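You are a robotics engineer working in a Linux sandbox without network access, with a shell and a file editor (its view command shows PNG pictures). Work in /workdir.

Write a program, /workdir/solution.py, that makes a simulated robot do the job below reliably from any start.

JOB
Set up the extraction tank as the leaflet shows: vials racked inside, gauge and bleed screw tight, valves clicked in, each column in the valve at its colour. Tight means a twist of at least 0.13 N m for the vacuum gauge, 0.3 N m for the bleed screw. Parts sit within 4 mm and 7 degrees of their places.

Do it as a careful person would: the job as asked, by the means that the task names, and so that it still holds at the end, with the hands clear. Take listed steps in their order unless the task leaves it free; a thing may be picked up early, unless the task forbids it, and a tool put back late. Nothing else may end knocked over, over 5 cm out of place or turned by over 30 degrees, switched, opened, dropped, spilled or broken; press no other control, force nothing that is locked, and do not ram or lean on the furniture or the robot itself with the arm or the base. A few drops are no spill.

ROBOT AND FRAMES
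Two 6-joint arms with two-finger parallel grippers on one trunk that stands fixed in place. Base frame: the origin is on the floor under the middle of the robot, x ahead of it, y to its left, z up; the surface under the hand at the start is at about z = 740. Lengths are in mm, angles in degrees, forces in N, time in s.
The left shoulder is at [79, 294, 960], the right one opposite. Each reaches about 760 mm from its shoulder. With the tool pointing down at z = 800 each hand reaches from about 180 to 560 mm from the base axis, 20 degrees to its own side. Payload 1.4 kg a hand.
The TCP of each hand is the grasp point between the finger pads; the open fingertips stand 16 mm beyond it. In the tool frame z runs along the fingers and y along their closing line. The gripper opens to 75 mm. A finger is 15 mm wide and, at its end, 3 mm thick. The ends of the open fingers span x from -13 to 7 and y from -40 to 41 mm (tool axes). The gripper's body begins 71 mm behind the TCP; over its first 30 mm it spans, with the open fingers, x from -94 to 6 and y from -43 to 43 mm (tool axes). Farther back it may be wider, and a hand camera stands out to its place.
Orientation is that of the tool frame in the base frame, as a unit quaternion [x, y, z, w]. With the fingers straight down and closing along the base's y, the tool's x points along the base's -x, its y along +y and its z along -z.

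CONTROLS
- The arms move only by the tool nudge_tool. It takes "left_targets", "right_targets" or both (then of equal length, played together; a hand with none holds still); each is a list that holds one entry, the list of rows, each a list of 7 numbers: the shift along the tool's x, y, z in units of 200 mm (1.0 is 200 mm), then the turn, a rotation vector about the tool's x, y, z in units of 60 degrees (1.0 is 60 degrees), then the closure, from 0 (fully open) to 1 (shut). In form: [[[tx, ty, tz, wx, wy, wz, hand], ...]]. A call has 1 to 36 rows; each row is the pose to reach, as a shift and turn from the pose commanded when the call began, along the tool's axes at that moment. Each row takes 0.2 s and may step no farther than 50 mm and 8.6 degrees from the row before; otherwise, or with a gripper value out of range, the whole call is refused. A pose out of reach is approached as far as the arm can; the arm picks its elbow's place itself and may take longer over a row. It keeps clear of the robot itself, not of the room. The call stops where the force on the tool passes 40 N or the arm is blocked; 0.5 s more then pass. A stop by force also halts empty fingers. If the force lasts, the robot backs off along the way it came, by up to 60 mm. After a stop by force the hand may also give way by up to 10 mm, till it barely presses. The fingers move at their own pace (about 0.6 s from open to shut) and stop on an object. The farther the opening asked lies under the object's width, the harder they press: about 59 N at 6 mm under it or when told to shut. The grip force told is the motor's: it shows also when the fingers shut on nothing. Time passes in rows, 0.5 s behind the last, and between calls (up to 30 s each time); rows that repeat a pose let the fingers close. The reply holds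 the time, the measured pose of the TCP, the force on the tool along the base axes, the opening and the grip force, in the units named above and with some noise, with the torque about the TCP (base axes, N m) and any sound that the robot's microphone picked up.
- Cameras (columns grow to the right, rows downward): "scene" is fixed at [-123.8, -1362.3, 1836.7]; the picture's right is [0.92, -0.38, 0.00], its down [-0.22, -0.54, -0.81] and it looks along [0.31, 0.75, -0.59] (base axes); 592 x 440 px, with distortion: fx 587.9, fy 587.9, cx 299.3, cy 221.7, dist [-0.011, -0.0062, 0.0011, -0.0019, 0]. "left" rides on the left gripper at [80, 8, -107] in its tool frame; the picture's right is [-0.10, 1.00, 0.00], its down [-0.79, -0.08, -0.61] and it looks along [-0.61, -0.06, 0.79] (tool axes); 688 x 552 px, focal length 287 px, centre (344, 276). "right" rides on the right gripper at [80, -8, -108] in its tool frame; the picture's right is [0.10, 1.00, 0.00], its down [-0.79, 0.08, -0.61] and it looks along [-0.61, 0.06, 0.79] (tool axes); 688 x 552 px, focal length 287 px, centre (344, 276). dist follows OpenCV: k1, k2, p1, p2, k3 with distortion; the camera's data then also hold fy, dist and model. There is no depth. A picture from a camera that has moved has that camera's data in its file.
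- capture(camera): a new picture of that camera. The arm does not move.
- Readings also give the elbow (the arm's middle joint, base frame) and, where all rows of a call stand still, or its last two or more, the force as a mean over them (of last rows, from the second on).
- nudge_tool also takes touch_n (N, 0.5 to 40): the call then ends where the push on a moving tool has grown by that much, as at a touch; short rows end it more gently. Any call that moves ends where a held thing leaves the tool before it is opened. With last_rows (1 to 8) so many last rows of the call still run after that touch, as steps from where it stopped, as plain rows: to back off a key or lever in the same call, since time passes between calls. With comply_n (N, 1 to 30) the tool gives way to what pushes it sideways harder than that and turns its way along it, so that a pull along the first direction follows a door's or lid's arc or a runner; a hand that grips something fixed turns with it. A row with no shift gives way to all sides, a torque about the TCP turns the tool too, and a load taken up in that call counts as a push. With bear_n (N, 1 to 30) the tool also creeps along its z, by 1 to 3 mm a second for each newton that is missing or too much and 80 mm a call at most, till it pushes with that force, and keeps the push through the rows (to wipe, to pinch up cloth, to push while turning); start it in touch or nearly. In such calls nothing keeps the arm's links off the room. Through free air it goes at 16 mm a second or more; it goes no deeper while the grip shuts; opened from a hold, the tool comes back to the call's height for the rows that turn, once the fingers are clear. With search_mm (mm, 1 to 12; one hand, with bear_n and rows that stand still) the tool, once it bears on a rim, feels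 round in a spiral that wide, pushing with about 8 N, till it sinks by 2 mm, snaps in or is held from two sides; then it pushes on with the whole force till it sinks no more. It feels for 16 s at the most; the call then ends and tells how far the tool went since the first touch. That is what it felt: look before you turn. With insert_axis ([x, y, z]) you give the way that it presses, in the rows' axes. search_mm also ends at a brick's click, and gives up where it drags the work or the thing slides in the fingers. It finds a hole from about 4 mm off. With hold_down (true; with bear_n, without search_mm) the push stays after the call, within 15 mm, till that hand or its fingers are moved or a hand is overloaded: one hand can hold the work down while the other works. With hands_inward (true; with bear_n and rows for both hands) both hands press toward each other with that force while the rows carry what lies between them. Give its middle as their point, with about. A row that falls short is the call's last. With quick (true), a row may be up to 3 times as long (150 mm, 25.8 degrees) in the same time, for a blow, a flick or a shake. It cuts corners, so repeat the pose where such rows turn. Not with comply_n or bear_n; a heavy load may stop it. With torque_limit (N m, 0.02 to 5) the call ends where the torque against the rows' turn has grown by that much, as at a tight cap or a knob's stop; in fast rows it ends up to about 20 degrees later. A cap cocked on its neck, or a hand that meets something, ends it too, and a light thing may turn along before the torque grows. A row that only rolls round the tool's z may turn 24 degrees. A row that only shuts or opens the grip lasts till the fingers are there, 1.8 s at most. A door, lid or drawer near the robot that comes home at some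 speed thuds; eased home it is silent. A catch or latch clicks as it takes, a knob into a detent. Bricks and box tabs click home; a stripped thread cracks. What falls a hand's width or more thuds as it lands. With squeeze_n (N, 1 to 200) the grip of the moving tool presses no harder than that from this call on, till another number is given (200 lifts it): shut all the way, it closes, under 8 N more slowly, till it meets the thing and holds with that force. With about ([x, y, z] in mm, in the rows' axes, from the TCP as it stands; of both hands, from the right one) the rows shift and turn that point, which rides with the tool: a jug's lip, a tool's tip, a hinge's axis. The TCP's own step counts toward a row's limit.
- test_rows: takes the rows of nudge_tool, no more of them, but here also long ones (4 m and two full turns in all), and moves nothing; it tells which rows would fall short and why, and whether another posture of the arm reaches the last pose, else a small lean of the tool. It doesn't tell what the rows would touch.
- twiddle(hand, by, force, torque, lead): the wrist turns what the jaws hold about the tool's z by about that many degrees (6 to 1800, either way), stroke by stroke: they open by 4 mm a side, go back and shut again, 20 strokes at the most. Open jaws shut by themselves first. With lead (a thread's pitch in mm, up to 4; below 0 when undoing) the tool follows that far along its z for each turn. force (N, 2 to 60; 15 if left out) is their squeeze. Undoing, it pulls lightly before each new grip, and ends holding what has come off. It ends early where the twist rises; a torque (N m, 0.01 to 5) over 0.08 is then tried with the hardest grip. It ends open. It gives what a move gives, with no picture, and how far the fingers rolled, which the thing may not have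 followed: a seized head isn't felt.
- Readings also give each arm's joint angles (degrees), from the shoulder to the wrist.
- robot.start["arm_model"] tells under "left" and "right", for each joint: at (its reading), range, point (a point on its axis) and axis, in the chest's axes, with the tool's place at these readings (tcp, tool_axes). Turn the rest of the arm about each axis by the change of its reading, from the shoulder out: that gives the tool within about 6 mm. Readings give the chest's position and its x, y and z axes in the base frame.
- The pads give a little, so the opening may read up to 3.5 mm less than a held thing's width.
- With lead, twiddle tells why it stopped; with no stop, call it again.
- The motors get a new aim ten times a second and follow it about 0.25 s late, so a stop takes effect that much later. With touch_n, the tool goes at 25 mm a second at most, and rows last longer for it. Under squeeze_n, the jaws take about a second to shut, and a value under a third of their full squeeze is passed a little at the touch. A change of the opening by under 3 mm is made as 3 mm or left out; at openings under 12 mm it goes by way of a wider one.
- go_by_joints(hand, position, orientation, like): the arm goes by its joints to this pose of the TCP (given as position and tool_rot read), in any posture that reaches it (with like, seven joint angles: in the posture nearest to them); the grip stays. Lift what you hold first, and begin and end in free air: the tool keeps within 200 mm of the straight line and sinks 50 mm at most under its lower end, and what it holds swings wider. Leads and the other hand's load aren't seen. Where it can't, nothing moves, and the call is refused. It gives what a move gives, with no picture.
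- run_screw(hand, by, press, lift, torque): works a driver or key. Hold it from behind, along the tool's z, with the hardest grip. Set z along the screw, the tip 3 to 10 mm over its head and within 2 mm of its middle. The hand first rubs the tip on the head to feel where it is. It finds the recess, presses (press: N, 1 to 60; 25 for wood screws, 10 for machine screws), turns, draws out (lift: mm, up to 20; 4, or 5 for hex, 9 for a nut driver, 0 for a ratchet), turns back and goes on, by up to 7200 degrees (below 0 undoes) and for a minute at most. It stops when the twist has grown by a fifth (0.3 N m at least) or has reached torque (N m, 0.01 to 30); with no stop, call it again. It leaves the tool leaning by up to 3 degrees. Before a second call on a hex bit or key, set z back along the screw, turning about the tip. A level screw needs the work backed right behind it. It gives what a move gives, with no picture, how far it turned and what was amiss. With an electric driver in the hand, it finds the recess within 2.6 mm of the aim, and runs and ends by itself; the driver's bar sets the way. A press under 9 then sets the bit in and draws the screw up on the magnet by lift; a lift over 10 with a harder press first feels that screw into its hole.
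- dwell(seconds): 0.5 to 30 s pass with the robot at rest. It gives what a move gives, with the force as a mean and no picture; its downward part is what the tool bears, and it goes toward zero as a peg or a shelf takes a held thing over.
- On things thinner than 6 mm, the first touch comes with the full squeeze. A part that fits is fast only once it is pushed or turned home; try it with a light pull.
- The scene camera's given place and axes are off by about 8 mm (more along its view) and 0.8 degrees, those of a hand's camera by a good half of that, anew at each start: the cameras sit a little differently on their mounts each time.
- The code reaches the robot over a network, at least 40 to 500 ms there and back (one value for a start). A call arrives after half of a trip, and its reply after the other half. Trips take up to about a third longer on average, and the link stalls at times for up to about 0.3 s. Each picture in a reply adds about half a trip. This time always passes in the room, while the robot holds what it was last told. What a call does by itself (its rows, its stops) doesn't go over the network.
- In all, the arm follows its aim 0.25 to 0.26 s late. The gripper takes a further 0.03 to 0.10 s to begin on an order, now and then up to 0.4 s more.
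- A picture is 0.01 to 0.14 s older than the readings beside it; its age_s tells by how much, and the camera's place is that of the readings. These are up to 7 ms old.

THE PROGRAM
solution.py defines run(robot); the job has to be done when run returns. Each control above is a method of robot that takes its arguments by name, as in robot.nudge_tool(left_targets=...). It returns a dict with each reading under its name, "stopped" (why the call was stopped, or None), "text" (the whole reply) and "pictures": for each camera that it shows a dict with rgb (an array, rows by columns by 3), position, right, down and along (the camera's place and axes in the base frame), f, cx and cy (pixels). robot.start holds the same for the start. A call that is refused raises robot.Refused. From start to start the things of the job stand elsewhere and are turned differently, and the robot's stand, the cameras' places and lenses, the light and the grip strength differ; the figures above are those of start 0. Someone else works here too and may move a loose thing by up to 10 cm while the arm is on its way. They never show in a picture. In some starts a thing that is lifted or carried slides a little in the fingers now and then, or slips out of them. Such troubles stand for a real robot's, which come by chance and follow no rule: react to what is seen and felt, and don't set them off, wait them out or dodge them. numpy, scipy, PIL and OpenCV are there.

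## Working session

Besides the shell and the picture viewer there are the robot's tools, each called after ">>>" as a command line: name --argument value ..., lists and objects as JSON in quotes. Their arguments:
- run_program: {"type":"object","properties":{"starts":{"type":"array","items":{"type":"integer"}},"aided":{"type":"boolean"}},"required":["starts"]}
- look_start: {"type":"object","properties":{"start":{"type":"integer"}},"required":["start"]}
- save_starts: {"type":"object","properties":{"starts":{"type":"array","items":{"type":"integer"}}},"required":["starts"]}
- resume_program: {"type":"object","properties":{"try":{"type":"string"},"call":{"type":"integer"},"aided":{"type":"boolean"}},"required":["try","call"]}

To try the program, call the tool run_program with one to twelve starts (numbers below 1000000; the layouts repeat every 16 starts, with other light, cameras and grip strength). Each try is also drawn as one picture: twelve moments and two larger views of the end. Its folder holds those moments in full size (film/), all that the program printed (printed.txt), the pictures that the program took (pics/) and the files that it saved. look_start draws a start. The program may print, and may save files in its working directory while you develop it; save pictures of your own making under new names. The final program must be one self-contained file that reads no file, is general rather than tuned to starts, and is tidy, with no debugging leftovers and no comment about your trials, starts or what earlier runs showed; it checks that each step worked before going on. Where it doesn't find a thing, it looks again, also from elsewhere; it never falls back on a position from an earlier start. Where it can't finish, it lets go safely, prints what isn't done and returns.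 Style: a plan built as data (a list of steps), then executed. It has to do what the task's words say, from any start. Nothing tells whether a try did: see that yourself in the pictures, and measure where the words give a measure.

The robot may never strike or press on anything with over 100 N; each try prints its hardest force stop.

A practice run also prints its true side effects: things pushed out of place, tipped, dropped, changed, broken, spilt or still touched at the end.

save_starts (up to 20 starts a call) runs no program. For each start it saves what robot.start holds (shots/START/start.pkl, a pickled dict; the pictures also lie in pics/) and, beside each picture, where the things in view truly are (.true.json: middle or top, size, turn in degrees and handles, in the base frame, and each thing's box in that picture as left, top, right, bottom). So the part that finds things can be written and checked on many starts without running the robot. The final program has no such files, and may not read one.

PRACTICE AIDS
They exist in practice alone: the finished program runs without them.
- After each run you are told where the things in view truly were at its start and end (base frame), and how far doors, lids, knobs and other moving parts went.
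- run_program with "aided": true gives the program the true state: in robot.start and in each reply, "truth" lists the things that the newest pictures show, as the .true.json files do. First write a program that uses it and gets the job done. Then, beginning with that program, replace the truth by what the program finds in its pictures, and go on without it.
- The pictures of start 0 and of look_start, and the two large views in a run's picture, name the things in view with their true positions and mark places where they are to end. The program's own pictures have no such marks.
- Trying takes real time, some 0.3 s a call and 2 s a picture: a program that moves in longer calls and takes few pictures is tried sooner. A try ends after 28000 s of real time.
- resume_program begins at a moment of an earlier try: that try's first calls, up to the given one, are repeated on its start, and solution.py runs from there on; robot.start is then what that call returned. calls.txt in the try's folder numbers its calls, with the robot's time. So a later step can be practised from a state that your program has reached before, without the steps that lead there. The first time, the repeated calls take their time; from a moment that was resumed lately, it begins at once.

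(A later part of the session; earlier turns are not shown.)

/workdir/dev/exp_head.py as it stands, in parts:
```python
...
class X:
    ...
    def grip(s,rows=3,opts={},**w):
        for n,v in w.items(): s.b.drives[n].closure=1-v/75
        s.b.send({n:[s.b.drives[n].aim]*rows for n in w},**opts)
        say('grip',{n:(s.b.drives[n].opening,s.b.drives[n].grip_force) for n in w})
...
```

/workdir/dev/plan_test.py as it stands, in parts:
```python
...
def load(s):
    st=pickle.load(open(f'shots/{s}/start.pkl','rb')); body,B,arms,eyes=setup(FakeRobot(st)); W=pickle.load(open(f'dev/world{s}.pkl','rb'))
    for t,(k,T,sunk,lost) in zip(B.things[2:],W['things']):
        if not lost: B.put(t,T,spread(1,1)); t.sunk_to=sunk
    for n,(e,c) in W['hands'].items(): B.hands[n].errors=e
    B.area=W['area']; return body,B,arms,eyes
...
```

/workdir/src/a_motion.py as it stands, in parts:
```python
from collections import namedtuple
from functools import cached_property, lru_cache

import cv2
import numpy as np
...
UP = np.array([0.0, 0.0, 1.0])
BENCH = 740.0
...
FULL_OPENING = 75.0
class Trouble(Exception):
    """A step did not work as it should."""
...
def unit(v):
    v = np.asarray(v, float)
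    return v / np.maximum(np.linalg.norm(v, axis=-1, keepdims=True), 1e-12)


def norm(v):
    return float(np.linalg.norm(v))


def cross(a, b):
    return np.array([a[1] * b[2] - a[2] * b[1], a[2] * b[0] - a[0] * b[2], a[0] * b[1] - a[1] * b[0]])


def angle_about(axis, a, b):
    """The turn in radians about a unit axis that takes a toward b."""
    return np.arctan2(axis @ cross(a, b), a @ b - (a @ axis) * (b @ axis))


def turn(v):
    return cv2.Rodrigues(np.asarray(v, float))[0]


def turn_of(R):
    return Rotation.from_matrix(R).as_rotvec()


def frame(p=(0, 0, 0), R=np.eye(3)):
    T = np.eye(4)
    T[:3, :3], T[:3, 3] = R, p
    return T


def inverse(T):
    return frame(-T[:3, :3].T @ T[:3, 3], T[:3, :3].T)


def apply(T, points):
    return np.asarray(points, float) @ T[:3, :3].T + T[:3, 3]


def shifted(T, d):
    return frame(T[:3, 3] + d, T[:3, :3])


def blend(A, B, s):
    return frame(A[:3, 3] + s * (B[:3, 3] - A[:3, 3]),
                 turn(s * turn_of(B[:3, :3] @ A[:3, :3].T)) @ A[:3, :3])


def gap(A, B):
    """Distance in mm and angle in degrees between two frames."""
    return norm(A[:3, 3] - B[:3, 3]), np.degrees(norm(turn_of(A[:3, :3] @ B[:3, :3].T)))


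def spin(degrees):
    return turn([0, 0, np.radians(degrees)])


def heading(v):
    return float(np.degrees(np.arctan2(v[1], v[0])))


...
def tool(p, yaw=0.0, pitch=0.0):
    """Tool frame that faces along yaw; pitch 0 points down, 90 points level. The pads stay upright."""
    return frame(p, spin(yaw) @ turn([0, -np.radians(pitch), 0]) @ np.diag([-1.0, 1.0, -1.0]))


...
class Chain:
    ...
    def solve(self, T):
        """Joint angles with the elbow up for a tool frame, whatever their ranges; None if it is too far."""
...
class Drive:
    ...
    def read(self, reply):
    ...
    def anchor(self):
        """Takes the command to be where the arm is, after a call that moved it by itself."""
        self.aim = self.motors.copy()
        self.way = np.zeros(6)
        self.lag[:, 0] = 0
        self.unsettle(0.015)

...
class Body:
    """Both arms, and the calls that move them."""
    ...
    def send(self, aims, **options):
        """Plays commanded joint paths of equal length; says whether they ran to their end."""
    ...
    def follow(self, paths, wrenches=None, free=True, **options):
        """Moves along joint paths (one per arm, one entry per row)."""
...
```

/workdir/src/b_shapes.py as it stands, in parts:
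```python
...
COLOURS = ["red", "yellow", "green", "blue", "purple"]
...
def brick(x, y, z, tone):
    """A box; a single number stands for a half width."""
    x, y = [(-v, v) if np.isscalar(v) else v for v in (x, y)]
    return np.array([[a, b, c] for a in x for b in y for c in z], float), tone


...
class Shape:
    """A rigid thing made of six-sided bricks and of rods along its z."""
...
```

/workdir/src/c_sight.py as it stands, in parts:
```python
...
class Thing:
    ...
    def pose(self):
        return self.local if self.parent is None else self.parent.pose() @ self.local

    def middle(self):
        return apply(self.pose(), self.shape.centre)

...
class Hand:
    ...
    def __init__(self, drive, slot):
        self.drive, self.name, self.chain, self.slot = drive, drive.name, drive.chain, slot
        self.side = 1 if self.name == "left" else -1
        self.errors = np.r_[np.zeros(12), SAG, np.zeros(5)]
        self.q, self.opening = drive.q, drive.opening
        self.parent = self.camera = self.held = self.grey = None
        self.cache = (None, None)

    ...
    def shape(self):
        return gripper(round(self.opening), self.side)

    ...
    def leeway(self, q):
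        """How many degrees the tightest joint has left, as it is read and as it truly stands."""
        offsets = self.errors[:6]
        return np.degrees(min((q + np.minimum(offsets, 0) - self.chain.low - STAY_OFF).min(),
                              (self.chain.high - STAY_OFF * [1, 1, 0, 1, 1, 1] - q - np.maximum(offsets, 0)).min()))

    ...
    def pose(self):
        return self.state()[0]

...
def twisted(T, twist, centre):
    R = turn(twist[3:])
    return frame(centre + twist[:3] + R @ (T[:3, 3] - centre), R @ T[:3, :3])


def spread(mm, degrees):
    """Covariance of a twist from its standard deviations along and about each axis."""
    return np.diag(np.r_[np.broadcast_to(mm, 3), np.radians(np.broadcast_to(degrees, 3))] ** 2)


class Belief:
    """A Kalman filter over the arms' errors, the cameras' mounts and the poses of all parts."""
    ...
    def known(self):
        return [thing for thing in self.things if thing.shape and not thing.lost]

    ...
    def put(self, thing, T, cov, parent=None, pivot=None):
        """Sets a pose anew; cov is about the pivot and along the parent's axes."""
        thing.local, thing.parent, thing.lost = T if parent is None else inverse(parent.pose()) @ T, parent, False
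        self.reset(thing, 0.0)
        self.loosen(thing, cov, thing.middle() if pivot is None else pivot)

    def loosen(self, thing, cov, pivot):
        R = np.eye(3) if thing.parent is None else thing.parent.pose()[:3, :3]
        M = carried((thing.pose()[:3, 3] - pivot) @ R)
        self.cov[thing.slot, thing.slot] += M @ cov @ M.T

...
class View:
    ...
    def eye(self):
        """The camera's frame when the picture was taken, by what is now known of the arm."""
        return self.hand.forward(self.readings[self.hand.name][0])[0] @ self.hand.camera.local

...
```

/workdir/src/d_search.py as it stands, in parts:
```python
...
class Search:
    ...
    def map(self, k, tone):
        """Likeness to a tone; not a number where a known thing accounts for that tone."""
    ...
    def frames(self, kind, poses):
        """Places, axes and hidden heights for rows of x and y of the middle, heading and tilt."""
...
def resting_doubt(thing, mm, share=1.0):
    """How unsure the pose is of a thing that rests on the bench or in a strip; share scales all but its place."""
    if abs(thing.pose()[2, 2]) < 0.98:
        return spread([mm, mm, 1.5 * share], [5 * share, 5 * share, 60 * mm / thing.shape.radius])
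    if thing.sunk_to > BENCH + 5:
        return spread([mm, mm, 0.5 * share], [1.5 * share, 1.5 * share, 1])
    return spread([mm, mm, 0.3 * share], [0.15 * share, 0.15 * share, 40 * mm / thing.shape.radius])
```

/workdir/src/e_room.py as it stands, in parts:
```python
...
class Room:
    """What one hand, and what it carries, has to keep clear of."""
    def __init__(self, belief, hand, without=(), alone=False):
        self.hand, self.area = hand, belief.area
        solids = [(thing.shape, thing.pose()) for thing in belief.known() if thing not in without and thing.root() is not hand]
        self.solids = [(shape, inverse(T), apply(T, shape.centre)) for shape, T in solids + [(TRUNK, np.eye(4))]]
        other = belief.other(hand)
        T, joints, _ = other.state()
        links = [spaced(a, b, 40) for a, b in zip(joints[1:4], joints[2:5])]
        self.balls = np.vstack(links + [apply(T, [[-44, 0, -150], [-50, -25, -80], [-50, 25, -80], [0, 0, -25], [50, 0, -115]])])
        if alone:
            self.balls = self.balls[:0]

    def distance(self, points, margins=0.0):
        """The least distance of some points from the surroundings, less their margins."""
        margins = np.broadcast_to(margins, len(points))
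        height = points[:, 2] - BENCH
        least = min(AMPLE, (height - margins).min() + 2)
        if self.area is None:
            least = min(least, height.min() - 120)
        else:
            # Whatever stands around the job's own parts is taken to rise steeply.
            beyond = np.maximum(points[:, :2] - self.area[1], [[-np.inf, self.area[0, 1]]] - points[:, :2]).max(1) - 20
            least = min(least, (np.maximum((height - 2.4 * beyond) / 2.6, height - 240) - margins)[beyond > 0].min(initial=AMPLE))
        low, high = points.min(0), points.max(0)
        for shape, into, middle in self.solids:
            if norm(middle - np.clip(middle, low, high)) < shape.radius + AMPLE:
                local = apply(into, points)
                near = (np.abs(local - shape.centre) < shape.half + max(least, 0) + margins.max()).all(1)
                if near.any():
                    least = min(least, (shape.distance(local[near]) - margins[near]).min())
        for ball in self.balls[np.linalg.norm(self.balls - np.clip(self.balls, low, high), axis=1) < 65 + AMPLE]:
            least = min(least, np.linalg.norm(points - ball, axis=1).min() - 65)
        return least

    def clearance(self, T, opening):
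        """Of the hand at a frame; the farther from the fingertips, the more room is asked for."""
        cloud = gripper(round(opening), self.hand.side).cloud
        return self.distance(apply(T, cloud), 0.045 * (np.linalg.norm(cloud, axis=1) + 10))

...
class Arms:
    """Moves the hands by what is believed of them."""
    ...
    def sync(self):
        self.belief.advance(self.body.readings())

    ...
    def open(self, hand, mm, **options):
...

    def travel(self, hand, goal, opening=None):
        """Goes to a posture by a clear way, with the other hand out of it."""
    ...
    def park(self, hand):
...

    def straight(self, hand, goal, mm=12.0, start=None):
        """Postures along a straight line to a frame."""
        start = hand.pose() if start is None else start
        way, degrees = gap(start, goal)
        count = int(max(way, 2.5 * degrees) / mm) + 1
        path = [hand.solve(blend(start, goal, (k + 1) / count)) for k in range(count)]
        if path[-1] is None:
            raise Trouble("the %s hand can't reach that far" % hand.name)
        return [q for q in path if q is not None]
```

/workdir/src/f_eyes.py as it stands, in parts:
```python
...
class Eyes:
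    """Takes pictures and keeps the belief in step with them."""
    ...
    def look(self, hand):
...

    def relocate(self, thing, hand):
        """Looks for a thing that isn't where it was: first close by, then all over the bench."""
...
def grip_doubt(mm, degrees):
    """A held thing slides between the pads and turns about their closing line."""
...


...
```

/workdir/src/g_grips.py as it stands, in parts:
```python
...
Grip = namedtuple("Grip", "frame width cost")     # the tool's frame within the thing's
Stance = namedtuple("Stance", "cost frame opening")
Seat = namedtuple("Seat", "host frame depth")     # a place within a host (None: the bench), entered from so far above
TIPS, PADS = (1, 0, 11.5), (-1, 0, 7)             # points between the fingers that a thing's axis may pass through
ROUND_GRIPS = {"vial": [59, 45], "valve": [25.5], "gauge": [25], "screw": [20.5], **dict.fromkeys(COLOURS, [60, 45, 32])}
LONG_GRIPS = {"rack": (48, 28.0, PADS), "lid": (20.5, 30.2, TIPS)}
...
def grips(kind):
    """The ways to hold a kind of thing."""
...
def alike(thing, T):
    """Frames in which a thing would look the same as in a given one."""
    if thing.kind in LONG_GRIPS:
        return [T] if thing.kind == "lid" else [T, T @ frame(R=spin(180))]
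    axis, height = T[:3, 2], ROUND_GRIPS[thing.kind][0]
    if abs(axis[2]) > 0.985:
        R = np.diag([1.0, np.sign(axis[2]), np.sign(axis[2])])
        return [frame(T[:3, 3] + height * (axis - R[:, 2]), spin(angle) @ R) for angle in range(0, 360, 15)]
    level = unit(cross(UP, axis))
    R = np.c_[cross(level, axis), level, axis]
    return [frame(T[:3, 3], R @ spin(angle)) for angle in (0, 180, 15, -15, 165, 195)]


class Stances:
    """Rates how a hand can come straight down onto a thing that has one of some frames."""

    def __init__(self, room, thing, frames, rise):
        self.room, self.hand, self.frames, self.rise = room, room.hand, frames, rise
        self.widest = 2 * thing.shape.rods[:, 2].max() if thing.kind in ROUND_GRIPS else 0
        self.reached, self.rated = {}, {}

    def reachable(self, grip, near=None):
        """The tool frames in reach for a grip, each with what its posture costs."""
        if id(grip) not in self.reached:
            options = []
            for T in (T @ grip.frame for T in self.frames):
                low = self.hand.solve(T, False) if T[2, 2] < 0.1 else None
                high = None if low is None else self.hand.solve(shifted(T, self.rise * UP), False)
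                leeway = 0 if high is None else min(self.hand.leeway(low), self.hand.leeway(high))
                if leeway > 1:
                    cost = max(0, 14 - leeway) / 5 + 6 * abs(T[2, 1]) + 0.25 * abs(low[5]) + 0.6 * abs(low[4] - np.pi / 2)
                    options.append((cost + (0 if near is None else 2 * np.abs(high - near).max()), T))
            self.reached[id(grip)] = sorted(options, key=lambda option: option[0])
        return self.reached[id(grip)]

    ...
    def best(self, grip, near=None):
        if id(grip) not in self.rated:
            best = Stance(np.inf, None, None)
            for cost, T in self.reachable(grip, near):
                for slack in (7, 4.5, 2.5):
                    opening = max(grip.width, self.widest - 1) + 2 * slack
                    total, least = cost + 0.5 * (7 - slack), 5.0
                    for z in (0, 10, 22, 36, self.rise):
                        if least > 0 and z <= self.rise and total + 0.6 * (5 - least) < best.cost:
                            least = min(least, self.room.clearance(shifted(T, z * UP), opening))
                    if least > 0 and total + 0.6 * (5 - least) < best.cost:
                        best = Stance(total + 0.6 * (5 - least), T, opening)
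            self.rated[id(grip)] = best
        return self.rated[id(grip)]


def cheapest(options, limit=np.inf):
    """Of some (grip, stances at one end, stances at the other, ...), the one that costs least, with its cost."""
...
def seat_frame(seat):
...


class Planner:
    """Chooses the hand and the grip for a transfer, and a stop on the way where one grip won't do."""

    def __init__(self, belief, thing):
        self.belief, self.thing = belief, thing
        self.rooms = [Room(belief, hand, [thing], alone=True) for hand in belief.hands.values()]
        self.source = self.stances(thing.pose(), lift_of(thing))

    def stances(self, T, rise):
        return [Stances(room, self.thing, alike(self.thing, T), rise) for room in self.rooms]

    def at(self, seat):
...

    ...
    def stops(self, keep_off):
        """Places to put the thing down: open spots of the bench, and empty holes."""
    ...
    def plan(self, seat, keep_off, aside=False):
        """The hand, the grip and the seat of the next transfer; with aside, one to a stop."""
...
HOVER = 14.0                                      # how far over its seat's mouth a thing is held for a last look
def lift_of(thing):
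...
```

View /workdir/v/a.png

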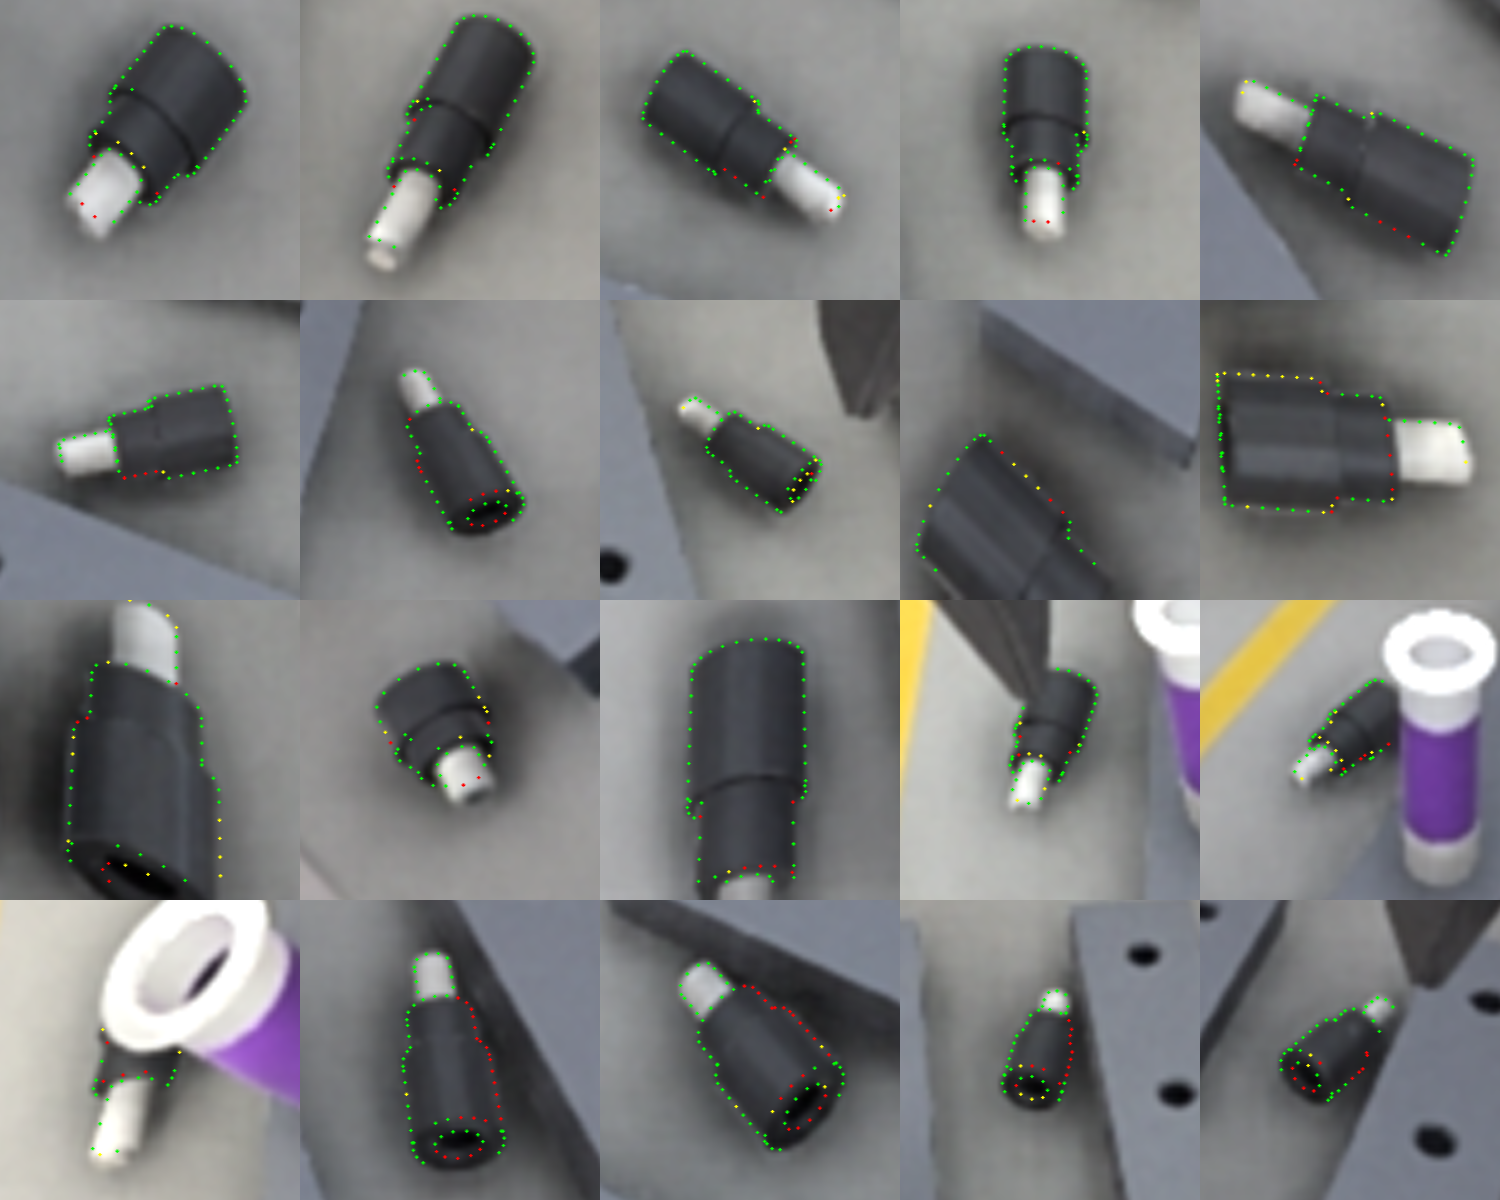

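```bash
cd /workdir; export OPENBLAS_NUM_THREADS=1; python - <<'E'
p='src/e_room.py'; s=open(p).read()
s=s.replace('''        self.hand, self.area = hand, belief.area
''','''        self.hand, self.area = hand, belief.area
        self.floor = min([BENCH] + [apply(thing.pose(), thing.shape.extremes)[:, 2].min() for thing in without])
''').replace("height = points[:, 2] - BENCH","height = points[:, 2] - self.floor")
open(p,'w').write(s)
p='src/g_grips.py'; s=open(p).read()
a=s.index('class Stances:'); b=s.index('    def reachable')
s=s[:a]+'''# Ways to straddle a thing: cost, room at each finger, and for lying things a shift across and along it and a turn.
STRADDLES = [(0, 7, 0, 0, 0), (1.2, 4.5, 0, 0, 0), (2.2, 2.5, 0, 0, 0)]
SKEW_STRADDLES = sorted(STRADDLES + [(2.4 + 0.5 * abs(across) + 0.2 * abs(along) + 0.05 * abs(degrees), 4, across, along, degrees)
                                     for across in (0, -2, 2, -4.5, 4.5, -7, 7) for along in (0, -4, 4) for degrees in (0, -20, 20)])


class Stances:
    """Rates how a hand can come straight down onto a thing that has one of some frames."""

    def __init__(self, room, thing, frames, rise, skew=False):
        self.room, self.hand, self.frames, self.rise = room, room.hand, frames, rise
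        self.widest = 2 * thing.shape.rods[:, 2].max() if thing.kind in ROUND_GRIPS else 0
        self.straddles = SKEW_STRADDLES if skew and abs(frames[0][2, 2]) < 0.3 else STRADDLES
        self.reached, self.rated = {}, {}

'''+s[b:]
a=s.index('            for cost, T in self.reachable(grip, near):'); b=s.index('            self.rated[id(grip)] = best')
s=s[:a]+'''            for (cost, T), (extra, slack, across, along, degrees) in product(self.reachable(grip, near), self.straddles):
                if cost + extra < best.cost:
                    opening, least = max(grip.width, self.widest - 1) + 2 * slack, 5.0
                    S = twisted(T, np.r_[across * T[:3, 1] + along * cross(UP, T[:3, 1]), np.radians(degrees) * UP], apply(T, TIPS))
                    for z in (0, 10, 22, 36, self.rise):
                        if least > 0 and z <= self.rise and cost + extra + 0.6 * (5 - least) < best.cost:
                            least = min(least, self.room.clearance(shifted(S, z * UP), opening))
                    if least > 0 and cost + extra + 0.6 * (5 - least) < best.cost and self.hand.solve(S) is not None:
                        best = Stance(cost + extra + 0.6 * (5 - least), S, opening)
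'''+s[b:]
s=s.replace('''        self.source = self.stances(thing.pose(), lift_of(thing))

    def stances(self, T, rise):
        return [Stances(room, self.thing, alike(self.thing, T), rise) for room in self.rooms]
''','''        self.source = self.stances(thing.pose(), lift_of(thing), True)

    def stances(self, T, rise, skew=False):
        return [Stances(room, self.thing, alike(self.thing, T), rise, skew) for room in self.rooms]
''')
open(p,'w').write(s)
p='src/a_motion.py'; s=open(p).read()
s=s.replace("from functools import cached_property, lru_cache\n","from functools import cached_property, lru_cache\nfrom itertools import product\n")
open(p,'w').write(s)
E
cat > dev/t.py <<'E'
from plan_test import *
for s in map(int,sys.argv[1:]):
    body,B,arms,eyes=load(s); p=eyes.parts; p['lid'][0].lost=True; p['rack'][0].lost=True; p['tank'][0].lost=True
    for v in p['valve']:
        if abs(v.pose()[2,2])>.9: continue
        P=Planner(B,v); o=[]; t0=time.time()
        for name,G in(('side',[g for g in grips('valve') if g.width<20]),('ends',[g for g in grips('valve') if g.width>20])):
            c,opt=cheapest([(g,a) for a in P.source for g in G]); o.append('%s %.1f'%(name,c))
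            if opt: st=opt[1].best(opt[0]); o.append('(p%.0f open %.0f)'%(np.degrees(np.arccos(-st.frame[2,2])),st.opening))
        print(s,v.middle(),'head %.0f'%(heading(v.pose()[:3,2])),*o,'%.1fs'%(time.time()-t0))
E
python dev/t.py 1 4 6 9 14 15
```

```text
1 [339.88  -4.47 745.53] head 9 side 5.0 (p15 open 28) ends 4.4 (p0 open 46) 3.0s
1 [523.45 -69.09 745.27] head 146 side 4.9 (p28 open 28) ends 5.5 (p15 open 46) 4.4s
1 [364.66 -83.03 745.82] head -143 side 4.1 (p45 open 28) ends 4.7 (p15 open 46) 2.2s
1 [482.55 -53.88 745.41] head -89 side 4.6 (p48 open 28) ends 11.6 (p15 open 40) 2.8s
4 [399.81  84.27 745.11] head 11 side 8.7 (p28 open 19) ends 9.7 (p2 open 40) 4.0s
4 [386.83 -64.95 745.45] head 161 side 10.8 (p1 open 22) ends 5.5 (p1 open 46) 7.1s
4 [210.18 -26.74 746.15] head -136 side 6.0 (p15 open 28) ends 10.7 (p15 open 40) 7.8s
6 [583.73  74.   747.53] head 124 side 3.8 (p40 open 28) ends 7.2 (p45 open 46) 1.4s
6 [289.63  23.48 746.15] head -95 side 4.1 (p0 open 28) ends 5.5 (p15 open 46) 2.3s
6 [398.75  18.06 745.67] head 173 side 4.4 (p44 open 28) ends 4.8 (p1 open 46) 2.2s
6 [454.08 208.1  744.45] head 71 side 5.2 (p16 open 28) ends 4.8 (p1 open 46) 4.4s
9 [351.07 118.06 746.14] head -22 side 4.0 (p1 open 28) ends 4.7 (p1 open 46) 1.8s
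9 [442.74 132.04 745.73] head -144 side 4.2 (p44 open 28) ends 5.9 (p1 open 46) 3.1s
9 [268.81 165.98 746.36] head 80 side 6.6 (p31 open 23) ends 5.3 (p1 open 46) 5.1s
9 [484.79 198.19 745.39] head 162 side 9.9 (p28 open 22) ends 8.5 (p2 open 40) 3.4s
9 [435.46 283.27 745.6 ] head -11 side 6.0 (p2 open 23) ends 5.0 (p2 open 46) 3.0s
14 [548.93 -58.04 745.67] head -19 side 5.5 (p28 open 28) ends 6.1 (p30 open 46) 0.6s
14 [339.54  37.74 746.01] head -95 side 4.2 (p1 open 28) ends 4.5 (p1 open 46) 2.0s
14 [385.29  48.71 745.78] head 134 side 5.6 (p1 open 28) ends 5.5 (p15 open 46) 5.1s
14 [510.83 -13.18 745.18] head -179 side 4.3 (p44 open 28) ends 6.3 (p30 open 46) 2.8s
15 [475.14  88.1  745.9 ] head -27 side 7.2 (p14 open 23) ends 8.2 (p1 open 40) 3.8s
15 [634.61 102.49 747.  ] head 175 side 6.4 (p27 open 28) ends inf 2.7s
15 [387.85 151.65 746.45] head -34 side 12.3 (p45 open 22) ends 9.0 (p15 open 40) 5.6s
```

```bash
cd /workdir; export OPENBLAS_NUM_THREADS=1; python - <<'E'
p='src/g_grips.py'; s=open(p).read()
s=s.replace('''        return [T] if thing.kind == "lid" else [T, T @ frame(R=spin(180))]
''','''        return [T]
''')
s=s.replace('''    def __init__(self, belief, thing):
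        self.belief, self.thing = belief, thing
        self.rooms = [Room(belief, hand, [thing], alone=True) for hand in belief.hands.values()]
''','''    def __init__(self, belief, thing, without=()):
        self.belief, self.thing = belief, thing
        self.rooms = [Room(belief, hand, [thing, *without], alone=True) for hand in belief.hands.values()]
''')
open(p,'w').write(s)
E
cat > src/h_hands.py <<'E'

# ---------------------------------------------------------------- picking and placing

SQUEEZE = {"vial": 30, **dict.fromkeys(COLOURS, 25)}
FULL_SQUEEZE = 200


def downward(newtons):
    return np.array([0, 0, -newtons, 0, 0, 0.0])


def offset_from(thing, seat):
    """How far a thing is beside and above its seat, and by how many degrees it leans or is turned."""
    T = inverse(seat_frame(seat)) @ thing.pose()
    degrees = gap(T, np.eye(4))[1] if thing.kind in LONG_GRIPS else np.degrees(np.arccos(np.clip(T[2, 2], -1, 1)))
    return norm(T[:2, 3]), T[2, 3], degrees


class Hands:
    """Takes hold of things and puts them down, looking before and after."""

    def __init__(self, body, belief, arms, eyes):
        self.body, self.belief, self.arms, self.eyes = body, belief, arms, eyes

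    def hover(self, hand, T, rise, opening=None):
        """Goes over a frame, drawn in toward the shoulder as far as the reach demands."""
        inward = unit((hand.chain.points[0] - T[:3, 3]) * [1, 1, 0])
        for back in range(0, 80, 4):
            q = hand.solve(shifted(T, rise * UP + back * inward))
            if q is not None:
                return self.arms.travel(hand, q, opening)
        raise Trouble("the %s hand can't reach that far" % hand.name)

    def rise(self, hand, mm):
        """Lifts a hand straight up, as far as it gets."""
        start = hand.pose()
        path = [hand.solve(shifted(start, z * UP)) for z in np.linspace(0, mm, int(mm / 9) + 2)[1:]]
        path = [q for q in path if q is not None]
        return not path or self.arms.follow(hand, path)

    def confirm(self, hand, thing):
        """Looks whether a thing is where it is believed to be, and finds it if it isn't."""
        before = thing.middle()
        if self.eyes.look(hand).get(thing, 1) > 0.45:
            return norm(thing.middle() - before) < 7
        back = hand.q
        self.eyes.relocate(thing, hand)
        if norm(thing.middle() - before) > 4:
            return False
        self.arms.park(self.belief.other(hand))
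        self.arms.travel(hand, back)
        return True

    def stance(self, hand, thing, grip, seat=None, near=None):
        T, rise = (thing.pose(), lift_of(thing)) if seat is None else (seat_frame(seat), seat.depth + HOVER)
        stance = Stances(Room(self.belief, hand, [thing], alone=True), thing, alike(thing, T), rise, seat is None).best(grip, near)
        if stance.frame is None:
            raise Trouble("there is no room for the hand at the %s" % thing.name)
        return stance

    def straddle(self, hand, thing, grip):
        """Brings the open fingers round a thing; gives their stance, or None if it has been moved."""
        self.arms.park(self.belief.other(hand))
        stance = self.stance(hand, thing, grip)
        over = apply(thing.pose(), thing.shape.extremes)[:, 2].max() + 14 - stance.frame[2, 3] + 16
        self.hover(hand, stance.frame, over + 16, stance.opening)
        if not self.confirm(hand, thing):
            return None
        stance = self.stance(hand, thing, grip, near=hand.q)
        if gap(hand.pose(), stance.frame)[1] > 20:
            self.hover(hand, stance.frame, over + 16)
        hand.drive.closure = 1 - stance.opening / FULL_OPENING
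        above = shifted(stance.frame, (over - 6) * UP)
        for attempt in range(3):
            self.arms.follow(hand, self.arms.straight(hand, above))
            if norm((hand.pose() - above)[:2, 3]) < 1.8:
                break
            self.rise(hand, 14)
        for attempt in range(3):
            self.arms.follow(hand, self.arms.straight(hand, stance.frame, 8), free=False)
            error = (hand.pose() - stance.frame)[:3, 3]
            if norm(error[:2]) < 2.2 + 0.6 * attempt and -3 < error[2] < 1.8 + 0.8 * attempt:
                return stance
            self.arms.follow(hand, self.arms.straight(hand, above))
        raise Trouble("the fingers don't get round the %s" % thing.name)

    def grasp(self, hand, thing, grip):
        """Takes hold of a thing; False if it has been moved."""
        stance = self.straddle(hand, thing, grip)
        if stance is None:
            return False
        self.arms.open(hand, 0, squeeze_n=SQUEEZE.get(thing.kind, FULL_SQUEEZE))
        if not grip.width - 5 < hand.opening < grip.width + 5.5:
            self.let_go(hand, stance.opening, 50)
            raise Trouble("the fingers have missed the %s" % thing.name)
        # The pads centre the thing and turn it square to them.
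        nominal = inverse(grip.frame)
        seen = min((inverse(hand.pose()) @ T for T in alike(thing, thing.pose())), key=lambda T: gap(T, nominal)[1])
        pinch = apply(grip.frame, PADS)
        local = twisted(nominal, np.r_[(apply(seen, pinch) - PADS) * [1, 0, 1], turn_of(seen[:3, :3] @ nominal[:3, :3].T) * [0, 1, 0]],
                        np.array(PADS, float))
        self.belief.put(thing, hand.pose() @ local, grip_doubt(0.8, 2) + spread(0.2, 0.5), hand, apply(hand.pose(), PADS))
        hand.held, hand.gripped = thing, hand.opening
        return True

    def holds(self, hand):
        return hand.held is not None and hand.opening > min(hand.gripped - 3, 0.7 * hand.gripped)

    def check_hold(self, hand):
        if not self.holds(hand):
            raise Trouble("the %s has slipped out" % hand.held.name)

    def pick(self, hand, thing, grip):
        lift = lift_of(thing)
        if not self.grasp(hand, thing, grip):
            return False
        thing.sunk_to = 0.0
        self.rise(hand, lift + 8)
        self.check_hold(hand)
        self.eyes.look(hand)
        return True

    def let_go(self, hand, opening, rise):
        """Eases off, opens and lifts the hand."""
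        self.arms.follow(hand, [hand.q] * 2, free=False)
        self.arms.open(hand, opening)
        self.rise(hand, rise)

    def release(self, hand, seat, opening):
        thing, T = hand.held, hand.held.pose()
        top = apply(T, thing.shape.extremes)[:, 2].max()
        self.arms.follow(hand, [hand.q] * 2, free=False)
        self.belief.put(thing, T, spread(1.5, 100 / (thing.shape.radius + 15)), seat.host)
        thing.sunk_to = seat_frame(seat)[2, 3] + seat.depth if seat.host else 0.0
        hand.held = None
        self.arms.open(hand, opening)
        self.rise(hand, top + 36 - hand.pose()[2, 3])

    def carry(self, hand, seat):
        """Brings what a hand holds over a seat; gives the thing's frame to be within it, and the opening to let go with."""
        thing = hand.held
        for _ in range(3):
            stance = self.stance(hand, thing, Grip(inverse(thing.local), hand.opening, 0), seat)
            final = inverse(seat_frame(seat)) @ stance.frame @ thing.local
            self.hover(hand, stance.frame, seat.depth + HOVER)
            self.check_hold(hand)
            if seat.host is None or self.confirm(hand, seat.host):
                return final, stance.opening
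        raise Trouble("the %s doesn't stay in its place" % seat.host.name)

    def aim_at(self, hand, seat, final, height):
        """The tool's frame at which what it holds is at a height over its seat."""
        return shifted(seat_frame(seat) @ final @ inverse(hand.held.local), height * UP)

    def lower(self, hand, goal, newtons, mm=4.0):
        """Goes down to the height of a frame from where the hand is, bearing on what it meets."""
        path = self.arms.straight(hand, shifted(hand.pose(), (goal[2, 3] - hand.pose()[2, 3]) * UP), mm)
        path += path[-1:]
        self.arms.follow(hand, path, [downward(newtons * min(1.0, k / 3)) for k in range(1, len(path) + 1)], free=False)
        self.check_hold(hand)

    def peck(self, hand, seat, final):
        """Lines a held thing up just over its seat's mouth and tries to enter it."""
        for attempt in range(4):
            mouth = self.aim_at(hand, seat, final, seat.depth + 4)
            high = shifted(mouth, 9 * UP)
            self.arms.follow(hand, self.arms.straight(hand, high) + self.arms.straight(hand, mouth, 4, high))
            if self.astray(hand, seat) < 0.7 + 0.25 * attempt:
                break
        entry = min(seat.depth, 12)
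        self.lower(hand, self.aim_at(hand, seat, final, seat.depth - entry), 3)
        return offset_from(hand.held, seat)[1] < seat.depth - min(0.5 * entry, 4)

    def astray(self, hand, seat):
        """How far the foot of a held thing is from being over its seat."""
        thing = hand.held
        feet = np.outer([-1, 1], [thing.shape.half[0] * (thing.kind in LONG_GRIPS), 0, 0])
        return np.linalg.norm(apply(inverse(seat_frame(seat)) @ thing.pose(), feet)[:, :2] - feet[:, :2], axis=1).max()

    def feel(self, hand, seat, final):
        """Lets the robot feel for the mouth from where the thing bears on its rim."""
        self.arms.follow(hand, [hand.q] * 2, free=False)
        axis = [float(v) for v in -hand.pose()[2, :3]]
        self.body.send({hand.name: [hand.drive.aim] * 3}, bear_n=8, search_mm=4, insert_axis=axis)
        hand.drive.anchor()
        self.arms.sync()
        self.check_hold(hand)
        return offset_from(hand.held, seat)[1] < seat.depth - min(0.5 * seat.depth, 4)

    def insert(self, hand, seat):
        """Puts what a hand holds into a seat and keeps hold of it; gives the opening to let go with."""
        final, opening = self.carry(hand, seat)
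        if seat.host is None:
            self.arms.follow(hand, self.arms.straight(hand, self.aim_at(hand, seat, final, 5), 6))
            self.lower(hand, self.aim_at(hand, seat, final, 0), 2)
            return opening
        for attempt in range(9):
            if self.peck(hand, seat, final) or attempt % 3 == 2 and self.feel(hand, seat, final):
                if seat.depth > 12:
                    self.arms.follow(hand, self.arms.straight(hand, self.aim_at(hand, seat, final, 5), 8), free=False)
                    self.lower(hand, self.aim_at(hand, seat, final, -1), 3)
                return opening
            self.arms.follow(hand, self.arms.straight(hand, self.aim_at(hand, seat, final, seat.depth + HOVER)))
            self.eyes.look(hand)
        raise Trouble("the %s doesn't go into the %s" % (hand.held.name, seat.host.name))

    def press(self, hand, newtons):
        """Pushes a held thing straight down and eases off again; says whether it clicked."""
        ramp = np.r_[np.linspace(0, newtons, int(newtons / 4) + 2)[1:], newtons, newtons]
        self.arms.follow(hand, [hand.q] * len(ramp), [downward(force) for force in ramp], free=False)
        clicked = "click" in self.body.heard
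        self.arms.follow(hand, [hand.q] * 3, [downward(newtons * share) for share in (0.6, 0.3, 0)], free=False)
        return clicked

    def recover(self):
        """Brings the belief and the hands in order after a step has gone wrong."""
        for hand in self.belief.hands.values():
            thing = hand.held
            if thing is not None and not self.holds(hand):
                hand.held = None
                self.rise(hand, 30)
                self.eyes.relocate(thing, hand)
            elif thing is not None:
                self.set_down(hand)

    def set_down(self, hand):
        """Puts what a hand holds in the handiest free place."""
        thing = hand.held
        planner, grip = Planner(self.belief, thing), Grip(inverse(thing.local), hand.opening, 0)
        side = list(self.belief.hands.values()).index(hand)
        _, option = cheapest([(grip, planner.at(stop)[side]) for _, stop in planner.stops(lambda places: places[:, 0] < 0)])
        raise Trouble("no place")

    def bring(self, thing, seat, keep_off, aside=False, then=None):
        """Brings a thing to a seat, by way of a stop if need be; with aside, only to a stop."""
        for attempt in range(7):
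            hand, grip, first = Planner(self.belief, thing).plan(seat, keep_off, aside)
            try:
                if self.pick(hand, thing, grip):
                    opening = self.insert(hand, first)
                    if first is seat and then:
                        then(hand)
                    self.release(hand, first, opening)
                    if self.confirm(hand, thing) and (aside or first is seat):
                        return
            except Trouble as trouble:
                print("%s: %s" % (thing.name, trouble))
                self.recover()
        raise Trouble("the %s couldn't be brought to its place" % thing.name)

    # ------------------------------------------------------------ the tank

    def wall_grip(self, hand, T, pitch):
        """The tool's frame that pinches the end wall on a hand's side, for a frame of the tank."""
        left = T[:3, 0] * np.sign(T[1, 0])
        return tool(T[:3, 3] + hand.side * 126.5 * left + 83 * UP, heading(left) - 90, pitch) @ frame([8, 0, -7])

    def draw(self, tank, goal):
        """Slides the tank over the bench with both hands."""
        hands, pitches = list(self.belief.hands.values()), {}
        for hand in hands:
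            for pitch in range(15, 70, 5):
                postures = [hand.solve(shifted(self.wall_grip(hand, T, pitch), z * UP)) for T in (tank.pose(), goal) for z in (0, 45)]
                if all(q is not None and hand.leeway(q) > 5 for q in postures):
                    pitches.setdefault(hand, pitch)
            if hand not in pitches:
                raise Trouble("the tank is out of reach")
        for hand in hands:
            self.arms.park(hand)
        for hand in hands:
            self.hover(hand, self.wall_grip(hand, tank.pose(), pitches[hand]), 45, 26)
            if not self.confirm(hand, tank):
                return
        for hand in hands:
            for z in (26, 0):
                self.arms.follow(hand, self.arms.straight(hand, shifted(self.wall_grip(hand, tank.pose(), pitches[hand]), z * UP), 8))
        for hand in hands:
            self.arms.open(hand, 0, squeeze_n=FULL_SQUEEZE)
        pull = 7.0
        for _ in range(4 * all(2 < hand.opening < 11 for hand in hands)):
            start, before = tank.pose(), [hand.pose() for hand in hands]
            if norm((goal - start)[:2, 3]) < 5:
                break
            shares = np.linspace(0, 1, int(gap(start, goal)[0] / 5) + 3)[1:]
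            paths = {hand.name: [hand.solve(blend(start, goal, s) @ inverse(start) @ T) for s in shares] for hand, T in zip(hands, before)}
            if any(q is None for path in paths.values() for q in path):
                break
            wrench = np.r_[pull * unit((goal - start)[:3, 3]), 0, 0, 0]
            self.body.follow(paths, {name: [wrench] * len(shares) for name in paths}, free=False)
            self.arms.sync()
            (a, b), (c, d) = [apply(T, PADS) for T in before], [apply(hand.pose(), PADS) for hand in hands]
            moved = np.r_[(c + d - a - b) / 2 * [1, 1, 0], angle_about(UP, b - a, d - c) * UP]
            tank.local = twisted(tank.local, moved, (a + b) / 2)
            self.belief.loosen(tank, resting_doubt(tank, 2.5), tank.middle())
            pull += 1.5
        self.body.follow({hand.name: [hand.q] * 2 for hand in hands}, free=False)
        for hand in hands:
            self.arms.open(hand, 26)
        for hand in hands:
            self.rise(hand, 45)
        for hand in hands:
            self.confirm(hand, tank)
E
cat > src/i_job.py <<'E'

# ---------------------------------------------------------------- the job

def nowhere(places):
    return np.zeros(len(places), bool)


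class Job:
    """The steps of the leaflet."""

    def __init__(self, robot):
        self.body = Body(robot)
        self.belief = Belief(self.body, robot.start["pictures"])
        self.arms = Arms(self.body, self.belief)
        self.eyes = Eyes(self.body, self.belief, self.arms)
        self.hands = Hands(self.body, self.belief, self.arms, self.eyes)
        self.parts = self.eyes.parts
        self.tank, self.rack, self.lid = (self.parts[kind][0] for kind in ("tank", "rack", "lid"))

    def survey(self):
        self.eyes.survey()

    def berth(self, thing, wanted, sliding):
        """The frame nearest to a wanted x that a long thing can take, and the small parts that are in its way."""
        start, others = thing.pose(), [other for other in self.belief.known() if other.parent is None and other is not thing]
        outline = Shape(brick(thing.shape.half[0], thing.shape.half[1], (-10, 200), "black"))
        clouds = [apply(other.pose(), other.shape.cloud) for other in others]
        small = np.array([other.shape.radius < 60 for other in others])
        R = spin(90 * np.sign(start[1, 0]))
        best = start[0, 3] - 8, start, []
        for aside in range(-40, 41, 5):
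            for x in np.arange(max(wanted, self.belief.area[0, 0] + 0.55 * thing.shape.half[1]), best[0], 3):
                goal = frame([x, start[1, 3] + aside, start[2, 3]], R)
                way = [inverse(blend(start, goal, s)) for s in (np.linspace(0.3, 1, 4) if sliding else [1])]
                touched = np.array([min(outline.distance(apply(T, cloud)).min() for T in way) for cloud in clouds]) < 6 + 2 * sliding
                if not (touched & ~small).any():
                    cost = x + 0.15 * abs(aside) + 15 * touched.sum()
                    if cost < best[0]:
                        best = cost, goal, [other for other, hit in zip(others, touched) if hit]
                    break
        return best[1:]

    def lane(self, places):
        return np.abs(places[:, 1] - self.tank.middle()[1]) < 200

    def draw_tank(self, wanted):
        """Makes room in front of the tank and slides it toward the robot."""
        ahead = sorted((thing for thing in (self.rack, self.lid) if thing.parent is None), key=lambda thing: thing.middle()[0])
        for k, thing in enumerate(ahead + [self.tank]):
            behind = ahead[k:] + [self.tank]
            x = wanted - sum(a.shape.half[1] + b.shape.half[1] + 10 for a, b in zip(behind, behind[1:]))
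            for _ in range(3):
                goal, in_the_way = self.berth(thing, x, thing is self.tank)
                if thing.pose()[0, 3] - goal[0, 3] < 10:
                    break
                for other in in_the_way:
                    self.hands.bring(other, self.port(0), self.lane, aside=True)
                if thing is self.tank:
                    self.hands.draw(thing, goal)
                else:
                    self.hands.bring(thing, Seat(None, goal, 8), nowhere)

    def in_tank(self, thing, height, depth):
        flipped = thing.pose()[:3, 0] @ self.tank.pose()[:3, 0] < 0
        return Seat(self.tank, frame([0, 0, height], spin(180 * flipped)), depth)

    def port(self, x):
        return Seat(self.lid, frame([x, 0, 15.6]), 10)

    def set_rack(self):
        self.hands.bring(self.rack, self.in_tank(self.rack, 12.7, 80), self.lane)

    def handiest(self, kind):
        free = [thing for thing in self.parts[kind] if not thing.lost and thing.parent not in (self.rack, self.lid)]
        return min(free, key=lambda thing: thing.middle()[0] + 300 * (thing.pose()[2, 2] < 0.9))

    def rack_vial(self, x):
        self.hands.bring(self.handiest("vial"), Seat(self.rack, frame([x, 0, 9.2]), 42.5), nowhere)

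    def set_lid(self):
        self.hands.bring(self.lid, self.in_tank(self.lid, 86.7, 6), nowhere)
E
python - <<'E'
p='/workdir/src/c_sight.py'; s=open(p).read()
s=s.replace("self.parent = self.camera = self.held = self.grey = None","self.parent = self.camera = self.held = self.gripped = self.grey = None")
open(p,'w').write(s)
E
```

```text
(no output)
```

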